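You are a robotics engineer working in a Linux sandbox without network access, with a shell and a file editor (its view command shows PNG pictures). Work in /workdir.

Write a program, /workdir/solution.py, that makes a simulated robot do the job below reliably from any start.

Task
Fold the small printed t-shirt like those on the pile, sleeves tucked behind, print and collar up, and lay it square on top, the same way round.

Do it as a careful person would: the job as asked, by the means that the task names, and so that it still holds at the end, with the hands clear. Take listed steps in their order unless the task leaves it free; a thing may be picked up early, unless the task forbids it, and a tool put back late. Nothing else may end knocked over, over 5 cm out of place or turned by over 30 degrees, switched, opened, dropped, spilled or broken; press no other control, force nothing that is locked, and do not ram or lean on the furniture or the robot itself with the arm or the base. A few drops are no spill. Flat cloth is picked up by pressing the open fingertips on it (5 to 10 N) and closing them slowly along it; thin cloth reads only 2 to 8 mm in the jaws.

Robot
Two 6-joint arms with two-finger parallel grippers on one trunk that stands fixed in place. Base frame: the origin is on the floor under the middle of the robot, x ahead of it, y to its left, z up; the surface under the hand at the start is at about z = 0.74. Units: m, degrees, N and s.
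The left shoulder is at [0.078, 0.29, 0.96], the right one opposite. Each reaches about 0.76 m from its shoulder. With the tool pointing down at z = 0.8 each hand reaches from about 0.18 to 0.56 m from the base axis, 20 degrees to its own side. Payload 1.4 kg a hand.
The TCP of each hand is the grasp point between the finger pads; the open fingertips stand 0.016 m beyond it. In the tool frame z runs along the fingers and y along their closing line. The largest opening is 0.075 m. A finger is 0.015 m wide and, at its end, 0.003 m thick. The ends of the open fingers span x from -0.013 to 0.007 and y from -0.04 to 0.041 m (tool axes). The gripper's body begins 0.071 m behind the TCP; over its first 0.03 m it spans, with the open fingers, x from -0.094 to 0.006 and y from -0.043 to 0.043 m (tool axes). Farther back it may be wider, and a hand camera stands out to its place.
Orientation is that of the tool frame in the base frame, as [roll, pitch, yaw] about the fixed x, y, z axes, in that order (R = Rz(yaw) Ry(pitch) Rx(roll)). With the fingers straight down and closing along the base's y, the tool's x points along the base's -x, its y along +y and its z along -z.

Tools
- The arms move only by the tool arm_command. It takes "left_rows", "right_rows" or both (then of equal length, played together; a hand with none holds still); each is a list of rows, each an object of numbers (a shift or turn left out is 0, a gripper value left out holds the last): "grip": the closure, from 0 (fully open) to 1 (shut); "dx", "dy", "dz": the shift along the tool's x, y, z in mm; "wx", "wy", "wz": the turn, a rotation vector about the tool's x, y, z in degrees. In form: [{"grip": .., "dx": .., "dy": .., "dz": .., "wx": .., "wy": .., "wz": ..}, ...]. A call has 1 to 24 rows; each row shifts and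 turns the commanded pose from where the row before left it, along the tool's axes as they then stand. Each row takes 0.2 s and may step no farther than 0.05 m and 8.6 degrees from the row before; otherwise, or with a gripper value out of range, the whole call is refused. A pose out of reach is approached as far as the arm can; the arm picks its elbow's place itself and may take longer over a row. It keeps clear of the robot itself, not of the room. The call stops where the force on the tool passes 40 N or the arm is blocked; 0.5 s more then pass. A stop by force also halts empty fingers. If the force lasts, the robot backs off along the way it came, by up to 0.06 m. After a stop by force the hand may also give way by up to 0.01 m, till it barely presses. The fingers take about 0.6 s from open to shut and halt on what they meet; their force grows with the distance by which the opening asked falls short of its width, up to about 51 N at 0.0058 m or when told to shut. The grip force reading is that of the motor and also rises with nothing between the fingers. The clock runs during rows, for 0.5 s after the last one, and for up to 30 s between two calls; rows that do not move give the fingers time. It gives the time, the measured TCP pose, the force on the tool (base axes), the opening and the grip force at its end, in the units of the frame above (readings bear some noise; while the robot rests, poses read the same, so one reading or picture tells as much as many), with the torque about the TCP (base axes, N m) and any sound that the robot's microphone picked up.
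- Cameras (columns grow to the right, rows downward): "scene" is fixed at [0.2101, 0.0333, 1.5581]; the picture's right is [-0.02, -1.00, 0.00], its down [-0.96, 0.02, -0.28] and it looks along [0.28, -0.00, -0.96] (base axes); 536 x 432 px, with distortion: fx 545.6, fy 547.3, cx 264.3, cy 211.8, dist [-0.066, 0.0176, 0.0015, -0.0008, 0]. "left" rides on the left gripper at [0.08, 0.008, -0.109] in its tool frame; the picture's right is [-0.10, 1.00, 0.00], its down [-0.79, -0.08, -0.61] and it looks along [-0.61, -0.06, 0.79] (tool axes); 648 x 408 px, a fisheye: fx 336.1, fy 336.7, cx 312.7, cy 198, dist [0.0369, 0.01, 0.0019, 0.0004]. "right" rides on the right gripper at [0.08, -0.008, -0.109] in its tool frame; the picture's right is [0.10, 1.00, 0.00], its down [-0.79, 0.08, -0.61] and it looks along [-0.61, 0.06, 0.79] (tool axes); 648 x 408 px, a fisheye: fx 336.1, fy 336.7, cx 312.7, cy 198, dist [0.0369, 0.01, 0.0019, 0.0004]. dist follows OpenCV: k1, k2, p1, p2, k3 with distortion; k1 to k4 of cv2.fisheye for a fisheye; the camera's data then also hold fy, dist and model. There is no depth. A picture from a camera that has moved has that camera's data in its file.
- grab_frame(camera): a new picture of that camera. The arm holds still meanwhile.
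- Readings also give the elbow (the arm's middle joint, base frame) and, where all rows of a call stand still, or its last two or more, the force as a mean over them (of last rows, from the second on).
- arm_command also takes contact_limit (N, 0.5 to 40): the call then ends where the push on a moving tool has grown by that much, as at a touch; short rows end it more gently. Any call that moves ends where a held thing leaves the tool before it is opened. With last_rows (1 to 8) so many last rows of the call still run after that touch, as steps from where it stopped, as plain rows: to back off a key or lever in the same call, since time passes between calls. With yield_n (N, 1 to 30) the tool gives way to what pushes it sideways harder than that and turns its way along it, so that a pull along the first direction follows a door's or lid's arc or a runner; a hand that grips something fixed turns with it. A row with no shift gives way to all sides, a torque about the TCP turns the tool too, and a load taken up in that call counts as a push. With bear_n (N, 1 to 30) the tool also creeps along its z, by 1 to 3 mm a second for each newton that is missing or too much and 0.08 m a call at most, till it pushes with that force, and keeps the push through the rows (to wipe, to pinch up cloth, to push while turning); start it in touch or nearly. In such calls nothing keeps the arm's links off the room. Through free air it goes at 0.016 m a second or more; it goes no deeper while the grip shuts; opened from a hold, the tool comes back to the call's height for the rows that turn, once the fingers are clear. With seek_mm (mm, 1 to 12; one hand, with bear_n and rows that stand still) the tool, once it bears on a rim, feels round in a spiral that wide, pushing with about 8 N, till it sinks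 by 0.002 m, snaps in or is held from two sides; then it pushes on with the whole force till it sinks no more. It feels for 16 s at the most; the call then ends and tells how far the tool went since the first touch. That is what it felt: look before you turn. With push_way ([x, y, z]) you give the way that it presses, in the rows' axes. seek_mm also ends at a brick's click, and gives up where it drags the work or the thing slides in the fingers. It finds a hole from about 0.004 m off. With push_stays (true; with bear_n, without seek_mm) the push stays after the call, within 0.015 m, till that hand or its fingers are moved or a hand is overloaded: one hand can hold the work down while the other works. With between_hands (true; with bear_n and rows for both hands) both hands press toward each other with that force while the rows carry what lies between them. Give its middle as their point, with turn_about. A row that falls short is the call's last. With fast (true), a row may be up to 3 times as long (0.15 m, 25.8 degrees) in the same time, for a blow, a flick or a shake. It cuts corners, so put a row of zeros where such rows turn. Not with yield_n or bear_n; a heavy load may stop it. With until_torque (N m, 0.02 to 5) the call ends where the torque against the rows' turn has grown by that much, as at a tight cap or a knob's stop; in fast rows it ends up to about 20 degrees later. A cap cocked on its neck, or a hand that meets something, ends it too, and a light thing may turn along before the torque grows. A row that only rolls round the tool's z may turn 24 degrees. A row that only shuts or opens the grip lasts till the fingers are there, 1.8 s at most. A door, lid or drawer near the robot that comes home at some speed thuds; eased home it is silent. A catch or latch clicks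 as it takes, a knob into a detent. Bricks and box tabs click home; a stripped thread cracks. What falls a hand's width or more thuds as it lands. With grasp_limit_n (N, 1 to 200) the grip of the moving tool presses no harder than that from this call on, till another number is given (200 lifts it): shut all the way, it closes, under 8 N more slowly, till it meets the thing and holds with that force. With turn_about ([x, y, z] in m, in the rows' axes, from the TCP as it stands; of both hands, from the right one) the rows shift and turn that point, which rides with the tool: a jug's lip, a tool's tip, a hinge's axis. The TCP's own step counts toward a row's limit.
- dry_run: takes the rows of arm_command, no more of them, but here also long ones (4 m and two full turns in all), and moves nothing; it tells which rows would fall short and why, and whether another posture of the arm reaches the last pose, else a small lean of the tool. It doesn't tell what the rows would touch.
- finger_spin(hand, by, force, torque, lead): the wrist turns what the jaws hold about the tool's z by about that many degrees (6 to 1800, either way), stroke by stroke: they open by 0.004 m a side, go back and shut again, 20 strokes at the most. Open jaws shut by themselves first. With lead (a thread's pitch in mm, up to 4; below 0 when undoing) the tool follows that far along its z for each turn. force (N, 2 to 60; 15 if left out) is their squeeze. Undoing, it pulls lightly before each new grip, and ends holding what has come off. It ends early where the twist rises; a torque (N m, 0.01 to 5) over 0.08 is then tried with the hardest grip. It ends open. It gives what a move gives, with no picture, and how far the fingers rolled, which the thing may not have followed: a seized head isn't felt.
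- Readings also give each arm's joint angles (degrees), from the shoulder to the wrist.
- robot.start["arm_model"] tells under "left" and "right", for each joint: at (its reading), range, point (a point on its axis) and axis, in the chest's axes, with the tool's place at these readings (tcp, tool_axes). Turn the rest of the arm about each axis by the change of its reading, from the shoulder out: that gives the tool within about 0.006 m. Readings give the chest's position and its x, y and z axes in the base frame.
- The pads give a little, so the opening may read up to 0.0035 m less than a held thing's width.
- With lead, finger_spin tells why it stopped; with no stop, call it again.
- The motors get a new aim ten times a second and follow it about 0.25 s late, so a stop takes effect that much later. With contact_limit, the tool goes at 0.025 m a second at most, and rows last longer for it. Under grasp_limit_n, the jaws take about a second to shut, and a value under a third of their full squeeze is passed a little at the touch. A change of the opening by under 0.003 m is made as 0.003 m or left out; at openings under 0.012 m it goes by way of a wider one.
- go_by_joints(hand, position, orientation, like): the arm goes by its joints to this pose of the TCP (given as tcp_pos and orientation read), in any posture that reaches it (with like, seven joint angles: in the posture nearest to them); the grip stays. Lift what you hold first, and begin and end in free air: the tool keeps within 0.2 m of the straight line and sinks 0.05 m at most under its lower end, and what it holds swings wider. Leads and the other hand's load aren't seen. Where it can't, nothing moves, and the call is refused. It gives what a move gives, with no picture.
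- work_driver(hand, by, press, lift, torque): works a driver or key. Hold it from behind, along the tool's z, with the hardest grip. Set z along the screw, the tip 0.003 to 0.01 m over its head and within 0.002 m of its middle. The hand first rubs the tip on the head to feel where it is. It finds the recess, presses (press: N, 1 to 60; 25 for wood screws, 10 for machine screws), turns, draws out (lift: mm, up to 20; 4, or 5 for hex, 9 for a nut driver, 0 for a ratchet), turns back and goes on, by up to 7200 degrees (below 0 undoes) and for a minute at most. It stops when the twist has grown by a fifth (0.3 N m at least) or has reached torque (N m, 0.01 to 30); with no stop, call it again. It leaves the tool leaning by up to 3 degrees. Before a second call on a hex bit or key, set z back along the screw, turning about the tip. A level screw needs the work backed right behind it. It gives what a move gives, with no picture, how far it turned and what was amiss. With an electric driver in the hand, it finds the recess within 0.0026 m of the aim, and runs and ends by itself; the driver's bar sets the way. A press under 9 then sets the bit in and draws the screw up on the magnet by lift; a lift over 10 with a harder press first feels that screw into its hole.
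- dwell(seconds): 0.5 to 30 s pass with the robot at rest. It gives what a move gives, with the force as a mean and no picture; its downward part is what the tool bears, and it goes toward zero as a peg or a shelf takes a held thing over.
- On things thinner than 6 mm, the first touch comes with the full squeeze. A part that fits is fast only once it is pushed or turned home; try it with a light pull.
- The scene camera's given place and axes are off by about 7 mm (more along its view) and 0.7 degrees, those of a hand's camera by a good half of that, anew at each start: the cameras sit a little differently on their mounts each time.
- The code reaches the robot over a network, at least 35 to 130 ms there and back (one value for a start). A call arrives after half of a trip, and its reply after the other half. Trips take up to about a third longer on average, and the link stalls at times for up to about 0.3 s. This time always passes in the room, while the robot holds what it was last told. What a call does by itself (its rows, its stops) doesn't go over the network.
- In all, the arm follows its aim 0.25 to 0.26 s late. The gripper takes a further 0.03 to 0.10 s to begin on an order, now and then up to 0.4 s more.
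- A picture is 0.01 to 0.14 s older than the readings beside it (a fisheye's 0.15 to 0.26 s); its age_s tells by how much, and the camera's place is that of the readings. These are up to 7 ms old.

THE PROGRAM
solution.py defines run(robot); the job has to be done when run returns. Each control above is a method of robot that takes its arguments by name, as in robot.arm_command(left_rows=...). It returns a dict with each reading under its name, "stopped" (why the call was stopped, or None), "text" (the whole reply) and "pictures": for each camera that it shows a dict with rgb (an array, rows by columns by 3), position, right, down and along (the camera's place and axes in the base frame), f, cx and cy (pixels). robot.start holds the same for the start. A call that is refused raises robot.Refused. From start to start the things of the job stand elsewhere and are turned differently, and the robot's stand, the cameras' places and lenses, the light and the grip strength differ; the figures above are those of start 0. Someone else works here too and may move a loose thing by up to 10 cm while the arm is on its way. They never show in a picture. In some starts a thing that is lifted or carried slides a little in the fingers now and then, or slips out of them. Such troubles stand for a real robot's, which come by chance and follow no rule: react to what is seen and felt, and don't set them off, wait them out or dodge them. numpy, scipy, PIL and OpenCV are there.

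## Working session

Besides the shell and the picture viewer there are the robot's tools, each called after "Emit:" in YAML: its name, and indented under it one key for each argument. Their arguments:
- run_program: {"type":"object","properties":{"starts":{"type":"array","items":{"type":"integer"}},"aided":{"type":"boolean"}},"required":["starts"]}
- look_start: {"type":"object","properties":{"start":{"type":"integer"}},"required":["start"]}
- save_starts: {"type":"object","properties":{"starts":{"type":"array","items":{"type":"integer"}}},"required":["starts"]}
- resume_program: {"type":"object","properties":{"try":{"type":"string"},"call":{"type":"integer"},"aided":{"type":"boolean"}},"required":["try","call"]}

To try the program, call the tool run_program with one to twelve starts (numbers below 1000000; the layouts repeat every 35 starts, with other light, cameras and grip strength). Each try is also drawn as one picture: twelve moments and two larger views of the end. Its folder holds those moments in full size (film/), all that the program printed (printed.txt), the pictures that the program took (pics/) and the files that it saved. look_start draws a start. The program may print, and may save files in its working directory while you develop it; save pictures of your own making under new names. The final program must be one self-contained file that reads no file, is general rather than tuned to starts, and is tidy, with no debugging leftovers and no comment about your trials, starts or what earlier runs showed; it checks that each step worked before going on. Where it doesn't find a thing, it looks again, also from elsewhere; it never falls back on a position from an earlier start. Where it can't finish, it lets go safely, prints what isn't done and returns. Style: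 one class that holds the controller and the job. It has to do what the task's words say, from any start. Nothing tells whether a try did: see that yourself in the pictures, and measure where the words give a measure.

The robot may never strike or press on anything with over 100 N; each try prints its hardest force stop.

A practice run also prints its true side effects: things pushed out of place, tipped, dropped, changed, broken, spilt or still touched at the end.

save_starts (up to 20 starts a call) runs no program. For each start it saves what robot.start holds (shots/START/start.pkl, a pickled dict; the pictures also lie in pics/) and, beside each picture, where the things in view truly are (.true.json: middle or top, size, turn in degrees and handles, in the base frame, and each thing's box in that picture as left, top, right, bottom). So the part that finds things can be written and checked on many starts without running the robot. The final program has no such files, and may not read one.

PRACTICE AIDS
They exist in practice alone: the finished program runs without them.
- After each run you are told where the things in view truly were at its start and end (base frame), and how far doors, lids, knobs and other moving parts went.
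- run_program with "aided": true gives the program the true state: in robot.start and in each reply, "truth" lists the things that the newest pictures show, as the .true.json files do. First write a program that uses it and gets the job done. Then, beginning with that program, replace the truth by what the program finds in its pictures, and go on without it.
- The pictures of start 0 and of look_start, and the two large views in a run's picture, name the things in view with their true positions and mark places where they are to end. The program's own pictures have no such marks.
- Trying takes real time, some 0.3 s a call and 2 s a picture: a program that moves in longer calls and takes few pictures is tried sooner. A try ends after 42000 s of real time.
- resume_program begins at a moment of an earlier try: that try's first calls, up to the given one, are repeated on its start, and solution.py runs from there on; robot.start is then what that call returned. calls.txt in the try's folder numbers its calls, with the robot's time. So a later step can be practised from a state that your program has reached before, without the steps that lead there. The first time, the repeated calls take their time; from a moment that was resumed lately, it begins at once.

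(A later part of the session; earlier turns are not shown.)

View /workdir/dev/raw_sheet.png

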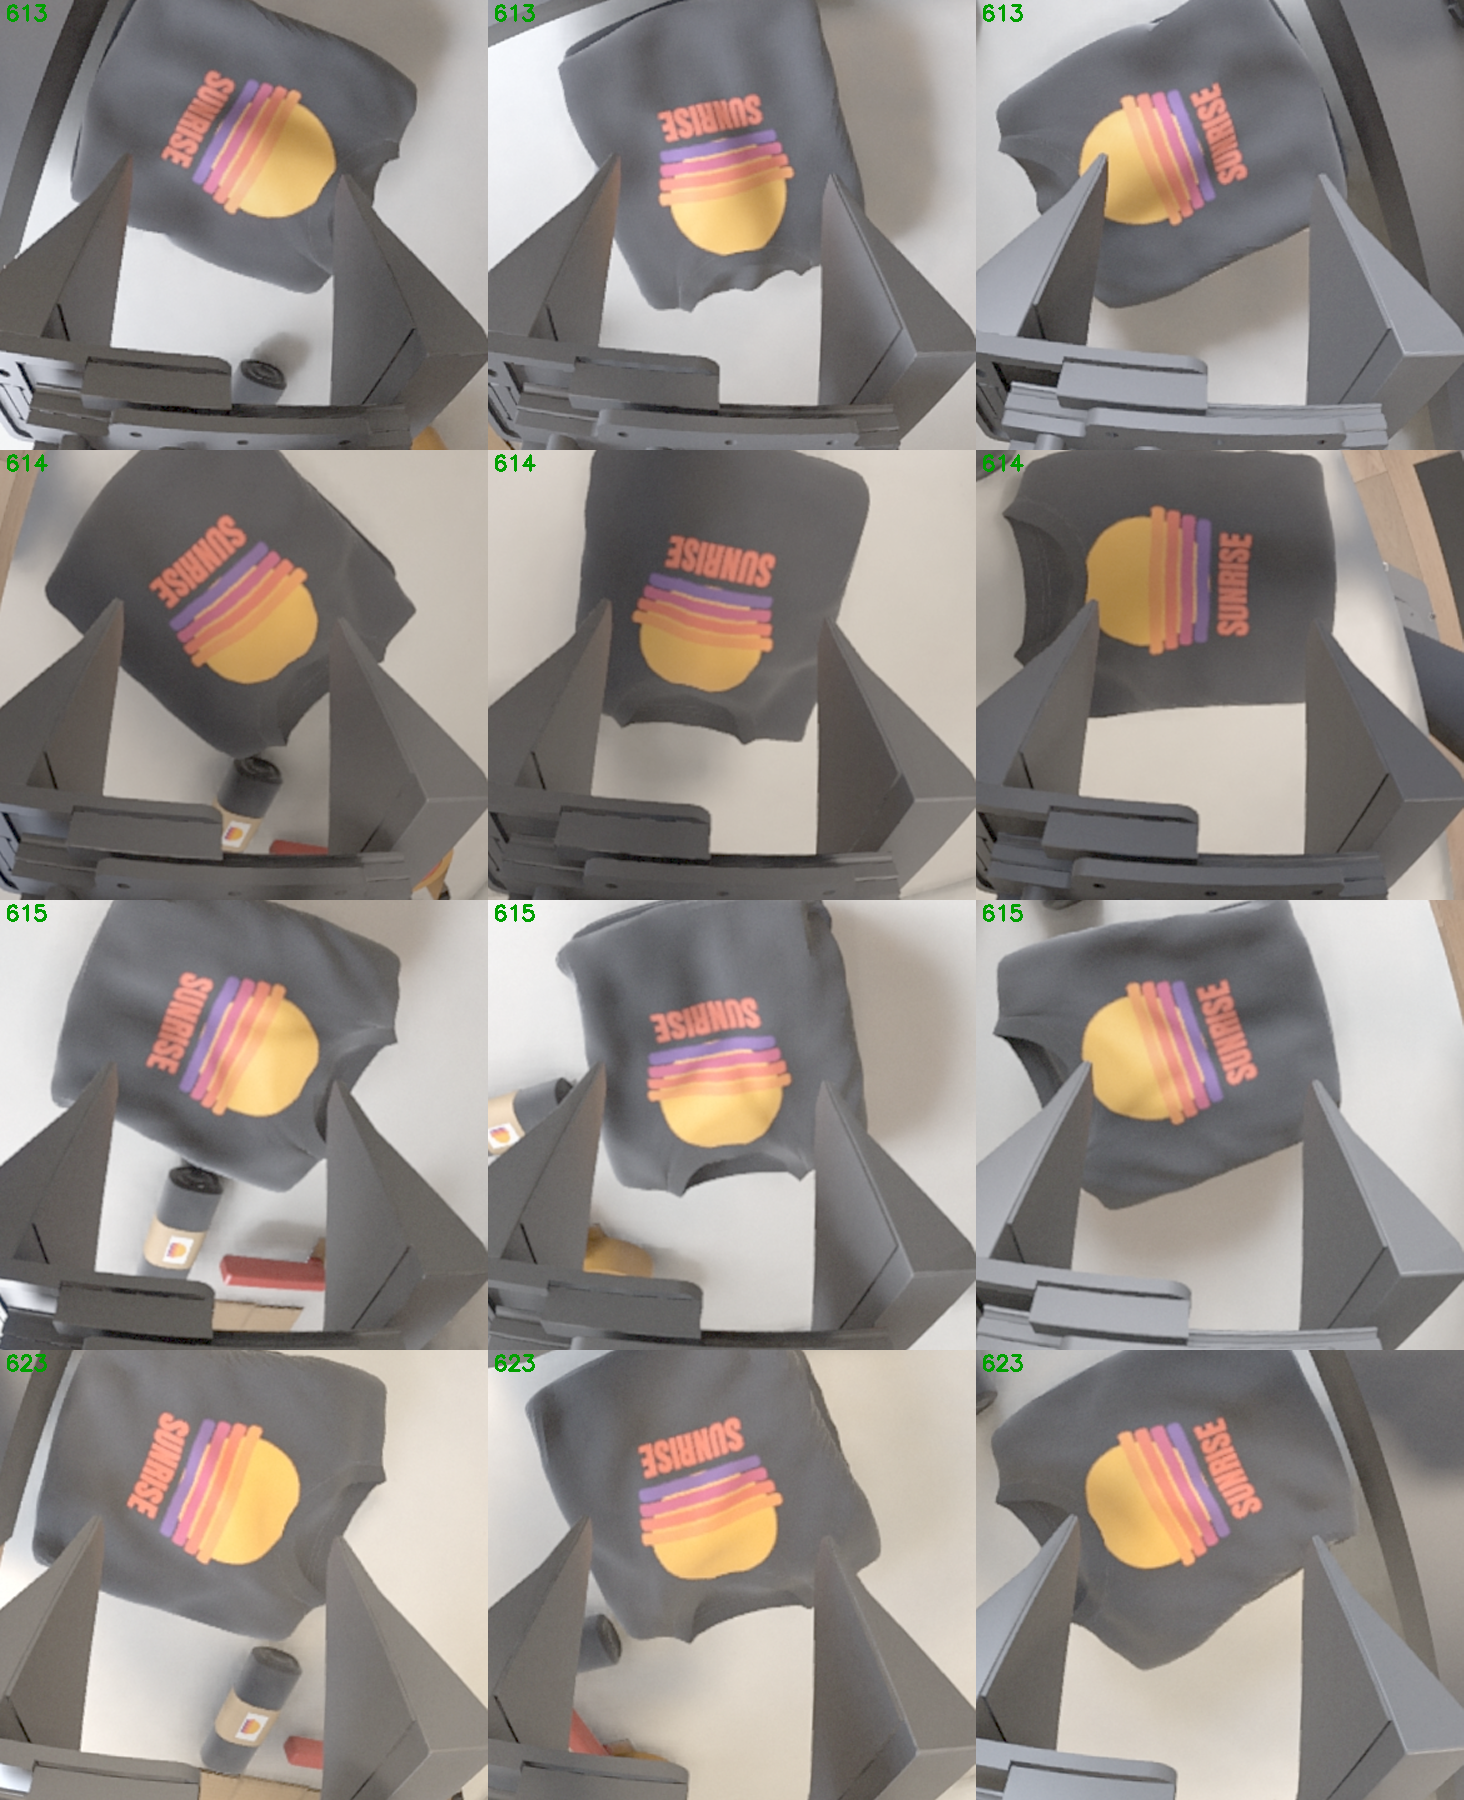

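Emit:
run_program:
  starts: [624,625,626,627,628,629,630,631,632,633,634]
  aided: false

```text
start 624: the program ran to its end; ended at 226 s after 121 calls; force stops 0; side effects: none; picture: runs/043_start624/film.png
truly, at the start (base frame, m): small printed t-shirt middle [0.486, 0.029, 0.742], its own corners (two of the hem, then the upper outer ends) [[0.265, 0.209, 0.742], [0.245, -0.124, 0.742], [0.586, -0.23, 0.743], [0.615, 0.274, 0.743]], the middle of its top edge [0.689, 0.017, 0.742], 100% lying open; folded printed t-shirt middle [0.307, -0.353, 0.792], turned -103.0 degrees; folded printed t-shirt middle [0.308, -0.366, 0.771], turned -102.0 degrees; folded printed t-shirt middle [0.315, -0.36, 0.75], turned -104.0 degrees
truly, at the end (base frame, m): small printed t-shirt middle [0.297, -0.355, 0.816], its own corners (two of the hem, then the upper outer ends) [[0.366, -0.349, 0.81], [0.38, -0.437, 0.81], [0.317, -0.323, 0.812], [0.373, -0.394, 0.818]], the middle of its top edge [0.406, -0.39, 0.806], 28% lying open; folded printed t-shirt middle [0.307, -0.353, 0.792], turned -103.0 degrees; folded printed t-shirt middle [0.308, -0.366, 0.771], turned -102.0 degrees; folded printed t-shirt middle [0.315, -0.36, 0.75], turned -104.0 degrees; banded t-shirt roll middle [0.422, -0.598, 0.76], turned -89.0 degrees
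truly, parts that move: brown carton left bottom flap turns from 90 (shut) to 0 (open) degrees: 0 at the start, 0 to 0 on the way, 0 at the end; brown carton left wall turns from 90 (shut) to 0 (open) degrees: 2 at the start, 2 to 2 on the way, 2 at the end; brown carton front bottom flap turns from 90 (shut) to 0 (open) degrees: 0 at the start, 0 to 0 on the way, 0 at the end
The shirt lies folded on the pile.

start 625: the program ran to its end; ended at 229 s after 121 calls; force stops 0; side effects: none; picture: runs/043_start625/film.png
truly, at the start (base frame, m): small printed t-shirt middle [0.438, 0.022, 0.742], its own corners (two of the hem, then the upper outer ends) [[0.231, 0.218, 0.742], [0.186, -0.112, 0.742], [0.518, -0.243, 0.743], [0.586, 0.257, 0.743]], the middle of its top edge [0.639, -0.005, 0.742], 100% lying open; folded printed t-shirt middle [0.374, -0.389, 0.792], turned -79.0 degrees; folded printed t-shirt middle [0.38, -0.39, 0.771], turned -78.0 degrees; folded printed t-shirt middle [0.384, -0.382, 0.75], turned -81.0 degrees
truly, at the end (base frame, m): small printed t-shirt middle [0.357, -0.388, 0.815], its own corners (two of the hem, then the upper outer ends) [[0.426, -0.351, 0.809], [0.462, -0.438, 0.806], [0.403, -0.43, 0.811], [0.405, -0.372, 0.807]], the middle of its top edge [0.474, -0.383, 0.804], 28% lying open; folded printed t-shirt middle [0.374, -0.389, 0.792], turned -79.0 degrees; folded printed t-shirt middle [0.38, -0.39, 0.771], turned -78.0 degrees; folded printed t-shirt middle [0.384, -0.382, 0.75], turned -81.0 degrees; banded t-shirt roll middle [0.422, -0.598, 0.76], turned -89.0 degrees
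truly, parts that move: brown carton left bottom flap turns from 90 (shut) to 0 (open) degrees: 0 at the start, 0 to 0 on the way, 0 at the end; brown carton left wall turns from 90 (shut) to 0 (open) degrees: 2 at the start, 2 to 2 on the way, 2 at the end; brown carton front bottom flap turns from 90 (shut) to 0 (open) degrees: 0 at the start, 0 to 0 on the way, 0 at the end; brown carton left top flap turns from 90 (shut) to 0 (open) degrees: 0 at the start, 0 to 0 on the way, 0 at the end; brown carton front top flap turns from 90 (shut) to 0 (open) degrees: 0 at the start, 0 to 0 on the way, 0 at the end
The shirt lies folded on the pile.

start 626: the program ran to its end; ended at 264 s after 138 calls; force stops 0; side effects: none; picture: runs/043_start626/film.png
truly, at the start (base frame, m): small printed t-shirt middle [0.488, 0.082, 0.742], its own corners (two of the hem, then the upper outer ends) [[0.245, 0.231, 0.742], [0.27, -0.101, 0.742], [0.621, -0.161, 0.743], [0.583, 0.343, 0.743]], the middle of its top edge [0.69, 0.098, 0.742], 100% lying open; folded printed t-shirt middle [0.398, -0.325, 0.792], turned -91.0 degrees; folded printed t-shirt middle [0.402, -0.333, 0.771], turned -90.0 degrees; folded printed t-shirt middle [0.407, -0.329, 0.75], turned -93.0 degrees
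truly, at the end (base frame, m): small printed t-shirt middle [0.39, -0.328, 0.816], its own corners (two of the hem, then the upper outer ends) [[0.466, -0.313, 0.808], [0.458, -0.431, 0.806], [0.419, -0.363, 0.808], [0.469, -0.37, 0.808]], the middle of its top edge [0.51, -0.329, 0.804], 28% lying open; folded printed t-shirt middle [0.398, -0.325, 0.792], turned -91.0 degrees; folded printed t-shirt middle [0.402, -0.332, 0.771], turned -90.0 degrees; folded printed t-shirt middle [0.407, -0.329, 0.75], turned -93.0 degrees; banded t-shirt roll middle [0.472, -0.548, 0.76], turned -89.0 degrees
truly, parts that move: brown carton left bottom flap turns from 90 (shut) to 0 (open) degrees: 0 at the start, 0 to 0 on the way, 0 at the end; brown carton left wall turns from 90 (shut) to 0 (open) degrees: 2 at the start, 2 to 2 on the way, 2 at the end; brown carton front bottom flap turns from 90 (shut) to 0 (open) degrees: 0 at the start, 0 to 0 on the way, 0 at the end; brown carton left top flap turns from 90 (shut) to 0 (open) degrees: 0 at the start, 0 to 0 on the way, 0 at the end; brown carton front top flap turns from 90 (shut) to 0 (open) degrees: 0 at the start, 0 to 0 on the way, 0 at the end
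The shirt lies folded on the pile.

start 627: the program ran to its end; ended at 231 s after 135 calls; force stops 0; side effects: kids tee is still touched; picture: runs/043_start627/film.png
truly, at the start (base frame, m): small printed t-shirt middle [0.476, 0.024, 0.742], its own corners (two of the hem, then the upper outer ends) [[0.251, 0.199, 0.742], [0.239, -0.134, 0.742], [0.582, -0.233, 0.743], [0.6, 0.272, 0.743]], the middle of its top edge [0.679, 0.016, 0.742], 100% lying open; folded printed t-shirt middle [0.306, -0.345, 0.792], turned -87.0 degrees; folded printed t-shirt middle [0.312, -0.348, 0.771], turned -85.0 degrees; folded printed t-shirt middle [0.318, -0.344, 0.75], turned -88.0 degrees
truly, at the end (base frame, m): small printed t-shirt middle [0.294, -0.341, 0.816], its own corners (two of the hem, then the upper outer ends) [[0.377, -0.315, 0.81], [0.39, -0.387, 0.812], [0.321, -0.338, 0.815], [0.362, -0.352, 0.807]], the middle of its top edge [0.409, -0.339, 0.804], 28% lying open; folded printed t-shirt middle [0.306, -0.345, 0.792], turned -87.0 degrees; folded printed t-shirt middle [0.312, -0.348, 0.771], turned -85.0 degrees; folded printed t-shirt middle [0.318, -0.344, 0.75], turned -88.0 degrees; banded t-shirt roll middle [0.422, -0.598, 0.76], turned -89.0 degrees
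truly, parts that move: brown carton left bottom flap turns from 90 (shut) to 0 (open) degrees: 0 at the start, 0 to 0 on the way, 0 at the end; brown carton left wall turns from 90 (shut) to 0 (open) degrees: 2 at the start, 2 to 2 on the way, 2 at the end; brown carton front bottom flap turns from 90 (shut) to 0 (open) degrees: 0 at the start, 0 to 0 on the way, 0 at the end
Trouble in 'pat flat': the right hand fell short
Trouble in 'pat flat': the right hand fell short
Not done: pat flat, check shirt

start 628: the program ran to its end; ended at 300 s after 150 calls; force stops 0; side effects: none; picture: runs/043_start628/film.png
truly, at the start (base frame, m): small printed t-shirt middle [0.428, -0.054, 0.742], its own corners (two of the hem, then the upper outer ends) [[0.191, 0.105, 0.742], [0.202, -0.228, 0.742], [0.551, -0.302, 0.742], [0.534, 0.202, 0.743]], the middle of its top edge [0.631, -0.047, 0.742], 100% lying open; folded printed t-shirt middle [0.319, -0.464, 0.792], turned -94.0 degrees; folded printed t-shirt middle [0.322, -0.474, 0.771], turned -93.0 degrees; folded printed t-shirt middle [0.328, -0.47, 0.75], turned -96.0 degrees
truly, at the end (base frame, m): small printed t-shirt middle [0.305, -0.467, 0.816], its own corners (two of the hem, then the upper outer ends) [[0.388, -0.442, 0.807], [0.34, -0.516, 0.811], [0.38, -0.476, 0.803], [0.365, -0.483, 0.805]], the middle of its top edge [0.425, -0.466, 0.804], 30% lying open; folded printed t-shirt middle [0.32, -0.47, 0.792], turned -98.0 degrees; folded printed t-shirt middle [0.323, -0.476, 0.771], turned -98.0 degrees; folded printed t-shirt middle [0.326, -0.475, 0.75], turned -97.0 degrees; banded t-shirt roll middle [0.422, -0.698, 0.76], turned -89.0 degrees
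truly, parts that move: brown carton left bottom flap turns from 90 (shut) to 0 (open) degrees: 0 at the start, 0 to 0 on the way, 0 at the end; brown carton front bottom flap turns from 90 (shut) to 0 (open) degrees: 0 at the start, 0 to 0 on the way, 0 at the end; brown carton left wall turns from 90 (shut) to 0 (open) degrees: 2 at the start, 2 to 2 on the way, 2 at the end; brown carton left top flap turns from 90 (shut) to 0 (open) degrees: 0 at the start, 0 to 0 on the way, 0 at the end
The shirt lies folded on the pile.

start 629: the program ran to its end; ended at 209 s after 112 calls; force stops 0; side effects: none; picture: runs/043_start629/film.png
truly, at the start (base frame, m): small printed t-shirt middle [0.448, 0.024, 0.742], its own corners (two of the hem, then the upper outer ends) [[0.221, 0.196, 0.742], [0.212, -0.137, 0.742], [0.557, -0.231, 0.743], [0.569, 0.273, 0.743]], the middle of its top edge [0.651, 0.019, 0.742], 100% lying open; folded printed t-shirt middle [0.311, -0.337, 0.792], turned -84.0 degrees; folded printed t-shirt middle [0.318, -0.338, 0.771], turned -82.0 degrees; folded printed t-shirt middle [0.323, -0.333, 0.75], turned -85.0 degrees
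truly, at the end (base frame, m): small printed t-shirt middle [0.298, -0.333, 0.815], its own corners (two of the hem, then the upper outer ends) [[0.38, -0.275, 0.811], [0.399, -0.402, 0.809], [0.326, -0.304, 0.807], [0.379, -0.353, 0.81]], the middle of its top edge [0.412, -0.33, 0.804], 29% lying open; folded printed t-shirt middle [0.311, -0.337, 0.792], turned -84.0 degrees; folded printed t-shirt middle [0.318, -0.338, 0.771], turned -82.0 degrees; folded printed t-shirt middle [0.323, -0.333, 0.75], turned -85.0 degrees; banded t-shirt roll middle [0.422, -0.598, 0.76], turned -89.0 degrees
truly, parts that move: brown carton left bottom flap turns from 90 (shut) to 0 (open) degrees: 0 at the start, 0 to 0 on the way, 0 at the end
The shirt lies folded on the pile.

start 630: the program ran to its end; ended at 382 s after 191 calls; force stops 0; side effects: none; picture: runs/043_start630/film.png
truly, at the start (base frame, m): small printed t-shirt middle [0.454, 0.096, 0.742], its own corners (two of the hem, then the upper outer ends) [[0.226, 0.268, 0.742], [0.219, -0.065, 0.742], [0.563, -0.159, 0.743], [0.575, 0.345, 0.743]], the middle of its top edge [0.657, 0.091, 0.742], 100% lying open; folded printed t-shirt middle [0.435, -0.326, 0.792], turned -99.0 degrees; folded printed t-shirt middle [0.437, -0.34, 0.771], turned -98.0 degrees; folded printed t-shirt middle [0.443, -0.335, 0.75], turned -101.0 degrees
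truly, at the end (base frame, m): small printed t-shirt middle [0.424, -0.331, 0.817], its own corners (two of the hem, then the upper outer ends) [[0.539, -0.28, 0.809], [0.527, -0.392, 0.808], [0.443, -0.335, 0.822], [0.486, -0.362, 0.815]], the middle of its top edge [0.519, -0.355, 0.819], 26% lying open; folded printed t-shirt middle [0.431, -0.327, 0.792], turned -100.0 degrees; folded printed t-shirt middle [0.433, -0.335, 0.771], turned -100.0 degrees; folded printed t-shirt middle [0.436, -0.333, 0.75], turned -100.0 degrees; banded t-shirt roll middle [0.472, -0.548, 0.76], turned -89.0 degrees
truly, parts that move: brown carton left bottom flap turns from 90 (shut) to 0 (open) degrees: 0 at the start, 0 to 0 on the way, 0 at the end; brown carton front bottom flap turns from 90 (shut) to 0 (open) degrees: 0 at the start, 0 to 0 on the way, 0 at the end; brown carton left wall turns from 90 (shut) to 0 (open) degrees: 2 at the start, 2 to 2 on the way, 2 at the end; brown carton left top flap turns from 90 (shut) to 0 (open) degrees: 0 at the start, 0 to 0 on the way, 0 at the end; brown carton front top flap turns from 90 (shut) to 0 (open) degrees: 0 at the start, 0 to 0 on the way, 0 at the end
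The shirt lies folded on the pile.

start 631: the program ran to its end; ended at 61 s after 44 calls; force stops 0; side effects: none; picture: runs/043_start631/film.png
truly, at the start (base frame, m): small printed t-shirt middle [0.448, 0.034, 0.742], its own corners (two of the hem, then the upper outer ends) [[0.245, 0.235, 0.742], [0.193, -0.094, 0.742], [0.522, -0.233, 0.743], [0.6, 0.265, 0.743]], the middle of its top edge [0.648, 0.003, 0.742], 100% lying open; folded printed t-shirt middle [0.318, -0.342, 0.792], turned -89.0 degrees; folded printed t-shirt middle [0.324, -0.348, 0.771], turned -88.0 degrees; folded printed t-shirt middle [0.327, -0.344, 0.75], turned -91.0 degrees
truly, at the end (base frame, m): small printed t-shirt middle [0.448, 0.034, 0.742], its own corners (two of the hem, then the upper outer ends) [[0.245, 0.235, 0.742], [0.193, -0.094, 0.742], [0.522, -0.233, 0.743], [0.6, 0.265, 0.743]], the middle of its top edge [0.648, 0.003, 0.742], 100% lying open; folded printed t-shirt middle [0.318, -0.342, 0.792], turned -89.0 degrees; folded printed t-shirt middle [0.324, -0.348, 0.771], turned -88.0 degrees; folded printed t-shirt middle [0.327, -0.344, 0.75], turned -91.0 degrees; banded t-shirt roll middle [0.422, -0.598, 0.76], turned -89.0 degrees
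truly, parts that move: brown carton left bottom flap turns from 90 (shut) to 0 (open) degrees: 0 at the start, 0 to 0 on the way, 0 at the end; brown carton front bottom flap turns from 90 (shut) to 0 (open) degrees: 0 at the start, 0 to 0 on the way, 0 at the end; brown carton left wall turns from 90 (shut) to 0 (open) degrees: 2 at the start, 2 to 2 on the way, 2 at the end
Trouble in 'find things': no flat shirt was found
Trouble in 'find things': no flat shirt was found
Not done: find things, tuck first side, tuck second side, fold onto pile, straighten, pat flat, check shirt

start 632: the program ran to its end; ended at 267 s after 138 calls; force stops 0; side effects: none; picture: runs/043_start632/film.png
truly, at the start (base frame, m): small printed t-shirt middle [0.513, 0.005, 0.742], its own corners (two of the hem, then the upper outer ends) [[0.289, 0.182, 0.742], [0.274, -0.151, 0.742], [0.616, -0.252, 0.743], [0.639, 0.252, 0.743]], the middle of its top edge [0.716, -0.004, 0.742], 100% lying open; folded printed t-shirt middle [0.346, -0.385, 0.792], turned -87.0 degrees; folded printed t-shirt middle [0.353, -0.388, 0.771], turned -86.0 degrees; folded printed t-shirt middle [0.358, -0.384, 0.75], turned -89.0 degrees
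truly, at the end (base frame, m): small printed t-shirt middle [0.329, -0.387, 0.815], its own corners (two of the hem, then the upper outer ends) [[0.394, -0.332, 0.811], [0.429, -0.441, 0.809], [0.365, -0.357, 0.808], [0.387, -0.442, 0.818]], the middle of its top edge [0.441, -0.4, 0.804], 29% lying open; folded printed t-shirt middle [0.346, -0.385, 0.792], turned -87.0 degrees; folded printed t-shirt middle [0.353, -0.388, 0.771], turned -86.0 degrees; folded printed t-shirt middle [0.358, -0.384, 0.75], turned -89.0 degrees; banded t-shirt roll middle [0.422, -0.598, 0.76], turned -89.0 degrees
truly, parts that move: brown carton left bottom flap turns from 90 (shut) to 0 (open) degrees: 0 at the start, 0 to 0 on the way, 0 at the end; brown carton left wall turns from 90 (shut) to 0 (open) degrees: 2 at the start, 2 to 2 on the way, 2 at the end; brown carton front bottom flap turns from 90 (shut) to 0 (open) degrees: 0 at the start, 0 to 0 on the way, 0 at the end; brown carton left top flap turns from 90 (shut) to 0 (open) degrees: 0 at the start, 0 to 0 on the way, 0 at the end; brown carton front top flap turns from 90 (shut) to 0 (open) degrees: 0 at the start, 0 to 0 on the way, 0 at the end
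The shirt lies folded on the pile.

start 633: the program ran to its end; ended at 274 s after 148 calls; force stops 0; side effects: none; picture: runs/043_start633/film.png
truly, at the start (base frame, m): small printed t-shirt middle [0.493, 0.085, 0.742], its own corners (two of the hem, then the upper outer ends) [[0.253, 0.238, 0.742], [0.271, -0.094, 0.742], [0.621, -0.161, 0.743], [0.594, 0.343, 0.743]], the middle of its top edge [0.696, 0.096, 0.742], 100% lying open; folded printed t-shirt middle [0.376, -0.299, 0.792], turned -92.0 degrees; folded printed t-shirt middle [0.38, -0.307, 0.771], turned -91.0 degrees; folded printed t-shirt middle [0.385, -0.303, 0.75], turned -94.0 degrees
truly, at the end (base frame, m): small printed t-shirt middle [0.372, -0.298, 0.815], its own corners (two of the hem, then the upper outer ends) [[0.437, -0.276, 0.808], [0.449, -0.377, 0.806], [0.412, -0.328, 0.807], [0.446, -0.288, 0.809]], the middle of its top edge [0.486, -0.306, 0.804], 28% lying open; folded printed t-shirt middle [0.376, -0.299, 0.792], turned -92.0 degrees; folded printed t-shirt middle [0.38, -0.307, 0.771], turned -91.0 degrees; folded printed t-shirt middle [0.385, -0.303, 0.75], turned -94.0 degrees; banded t-shirt roll middle [0.472, -0.548, 0.76], turned -89.0 degrees
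truly, parts that move: brown carton left bottom flap turns from 90 (shut) to 0 (open) degrees: 0 at the start, 0 to 0 on the way, 0 at the end; brown carton left wall turns from 90 (shut) to 0 (open) degrees: 2 at the start, 2 to 2 on the way, 2 at the end; brown carton front bottom flap turns from 90 (shut) to 0 (open) degrees: 0 at the start, 0 to 0 on the way, 0 at the end; brown carton left top flap turns from 90 (shut) to 0 (open) degrees: 0 at the start, 0 to 0 on the way, 0 at the end
The shirt lies folded on the pile.

start 634: the program ran to its end; ended at 256 s after 131 calls; force stops 0; side effects: none; picture: runs/043_start634/film.png
truly, at the start (base frame, m): small printed t-shirt middle [0.432, 0.071, 0.742], its own corners (two of the hem, then the upper outer ends) [[0.212, 0.253, 0.742], [0.19, -0.08, 0.742], [0.529, -0.189, 0.743], [0.564, 0.315, 0.743]], the middle of its top edge [0.634, 0.057, 0.742], 100% lying open; folded printed t-shirt middle [0.362, -0.329, 0.792], turned -103.0 degrees; folded printed t-shirt middle [0.363, -0.343, 0.771], turned -102.0 degrees; folded printed t-shirt middle [0.37, -0.336, 0.75], turned -104.0 degrees
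truly, at the end (base frame, m): small printed t-shirt middle [0.36, -0.329, 0.815], its own corners (two of the hem, then the upper outer ends) [[0.427, -0.334, 0.807], [0.442, -0.399, 0.804], [0.385, -0.333, 0.819], [0.422, -0.373, 0.818]], the middle of its top edge [0.472, -0.365, 0.803], 28% lying open; folded printed t-shirt middle [0.362, -0.329, 0.792], turned -103.0 degrees; folded printed t-shirt middle [0.363, -0.343, 0.771], turned -102.0 degrees; folded printed t-shirt middle [0.37, -0.336, 0.75], turned -104.0 degrees; banded t-shirt roll middle [0.422, -0.548, 0.76], turned -89.0 degrees; brown carton left bottom flap middle [0.43, -0.73, 0.748], turned to 0.0 degrees (shut 90.0, open 0.0)
truly, parts that move: brown carton left bottom flap turns from 90 (shut) to 0 (open) degrees: 0 at the start, 0 to 0 on the way, 0 at the end; brown carton left wall turns from 90 (shut) to 0 (open) degrees: 2 at the start, 2 to 2 on the way, 2 at the end; brown carton front bottom flap turns from 90 (shut) to 0 (open) degrees: 0 at the start, 0 to 0 on the way, 0 at the end; brown carton left top flap turns from 90 (shut) to 0 (open) degrees: 0 at the start, 0 to 0 on the way, 0 at the end; brown carton front top flap turns from 90 (shut) to 0 (open) degrees: 0 at the start, 0 to 0 on the way, 0 at the end
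The shirt lies folded on the pile.
```

```bash
cd /workdir && cat >> dev/ends.txt <<'E'
43 624 0.307 -0.353 -103  0.307 -0.353 -103  0.297 -0.355 0.816  0.406 -0.39 0.806
43 625 0.374 -0.389 -79  0.374 -0.389 -79  0.357 -0.388 0.815  0.474 -0.383 0.804
43 626 0.398 -0.325 -91  0.398 -0.325 -91  0.39 -0.328 0.816  0.51 -0.329 0.804
43 627 0.306 -0.345 -87  0.306 -0.345 -87  0.294 -0.341 0.816  0.409 -0.339 0.804
43 628 0.319 -0.464 -94  0.32 -0.47 -98  0.305 -0.467 0.816  0.425 -0.466 0.804
43 629 0.311 -0.337 -84  0.311 -0.337 -84  0.298 -0.333 0.815  0.412 -0.33 0.804
43 630 0.435 -0.326 -99  0.431 -0.327 -100  0.424 -0.331 0.817  0.519 -0.355 0.819
43 632 0.346 -0.385 -87  0.346 -0.385 -87  0.329 -0.387 0.815  0.441 -0.4 0.804
43 633 0.376 -0.299 -92  0.376 -0.299 -92  0.372 -0.298 0.815  0.486 -0.306 0.804
43 634 0.362 -0.329 -103  0.362 -0.329 -103  0.36 -0.329 0.815  0.472 -0.365 0.803
E
python3 dev/fin2.py 43; ls runs/043_start631 runs/043_start631/pics; tail -25 runs/043_start627/calls.txt | cut -c1-400
```

```text
624 [True, True, True] u -112..111 v -97..96 size 224 x 194 widths [169. 174. 178. 184. 187.] true middle [-9. -4.] neck [105. -14.] pile moved 0
625 [True, True, True] u -120..108 v -94..98 size 229 x 193 widths [174. 181. 183. 191. 192.] true middle [-16.   4.] neck [ 99. -13.] pile moved 0
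626 [True, True, True] u -111..115 v -102..91 size 227 x 194 widths [166. 169. 180. 191. 175.] true middle [-8. -3.] neck [112.  -2.] pile moved 0
627 [True, True, True] u -114..114 v -93..98 size 229 x 192 widths [171. 177. 181. 187. 191.] true middle [-12.   5.] neck [103.   1.] pile moved 0
628 [True, True, True] u -120..110 v -98..97 size 231 x 196 widths [163. 175. 189. 193. 194.] true middle [-15.   1.] neck [103.  19.] pile moved 6
629 [True, True, True] u -121..109 v -95..101 size 231 x 197 widths [171. 182. 186. 196. 195.] true middle [-13.   5.] neck [101.  -4.] pile moved 0
630 [True, True, True] u -110..107 v -116..103 size 218 x 220 widths [171. 173. 186. 213. 204.] true middle [-6. -5.] neck [ 92. -12.] pile moved 4
632 [True, True, True] u -122..103 v -102..100 size 226 x 203 widths [165. 180. 192. 196. 179.] true middle [-17.  -1.] neck [ 94. -20.] pile moved 0
633 [True, True, True] u -109..111 v -89..90 size 221 x 180 widths [169. 170. 173. 177. 178.] true middle [-4.  1.] neck [110.  -3.] pile moved 0
634 [True, True, True] u -107..112 v -90..96 size 220 x 187 widths [166. 169. 174. 178. 185.] true middle [-2. -0.] neck [115. -10.] pile moved 0
runs/043_start631:
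calls.txt
film
film.png
pics
printed.txt
solution.py

runs/043_start631/pics:
000_left.json
000_left.png
000_right.json
000_right.png
000_scene.json
000_scene.png
002_scene.json
002_scene.png
004_right.json
004_right.png
006_right.json
006_right.png
009_right.json
009_right.png
011_right.json
011_right.png
015_left.json
015_left.png
017_left.json
017_left.png
020_left.json
020_left.png
022_left.json
022_left.png
028_scene.json
028_scene.png
030_right.json
030_right.png
032_right.json
032_right.png
035_right.json
035_right.png
037_right.json
037_right.png
041_left.json
041_left.png
043_left.json
043_left.png
046_left.json
046_left.png
048_left.json
048_left.png
111 197.0 s grab_frame
112 200.6 s arm_command
113 200.6 s grab_frame
114 203.7 s arm_command
115 205.1 s arm_command
116 207.8 s arm_command
117 209.2 s arm_command
118 210.0 s arm_command
119 211.8 s arm_command
120 212.6 s arm_command
121 214.7 s arm_command
122 215.5 s arm_command
123 216.3 s arm_command
124 217.1 s arm_command
125 218.4 s arm_command
126 221.2 s arm_command
127 222.4 s arm_command
128 223.2 s arm_command
129 223.9 s arm_command
130 226.5 s arm_command
131 227.3 s arm_command
132 228.7 s arm_command
133 229.6 s arm_command
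134 230.3 s arm_command
135 231.1 s arm_command
```

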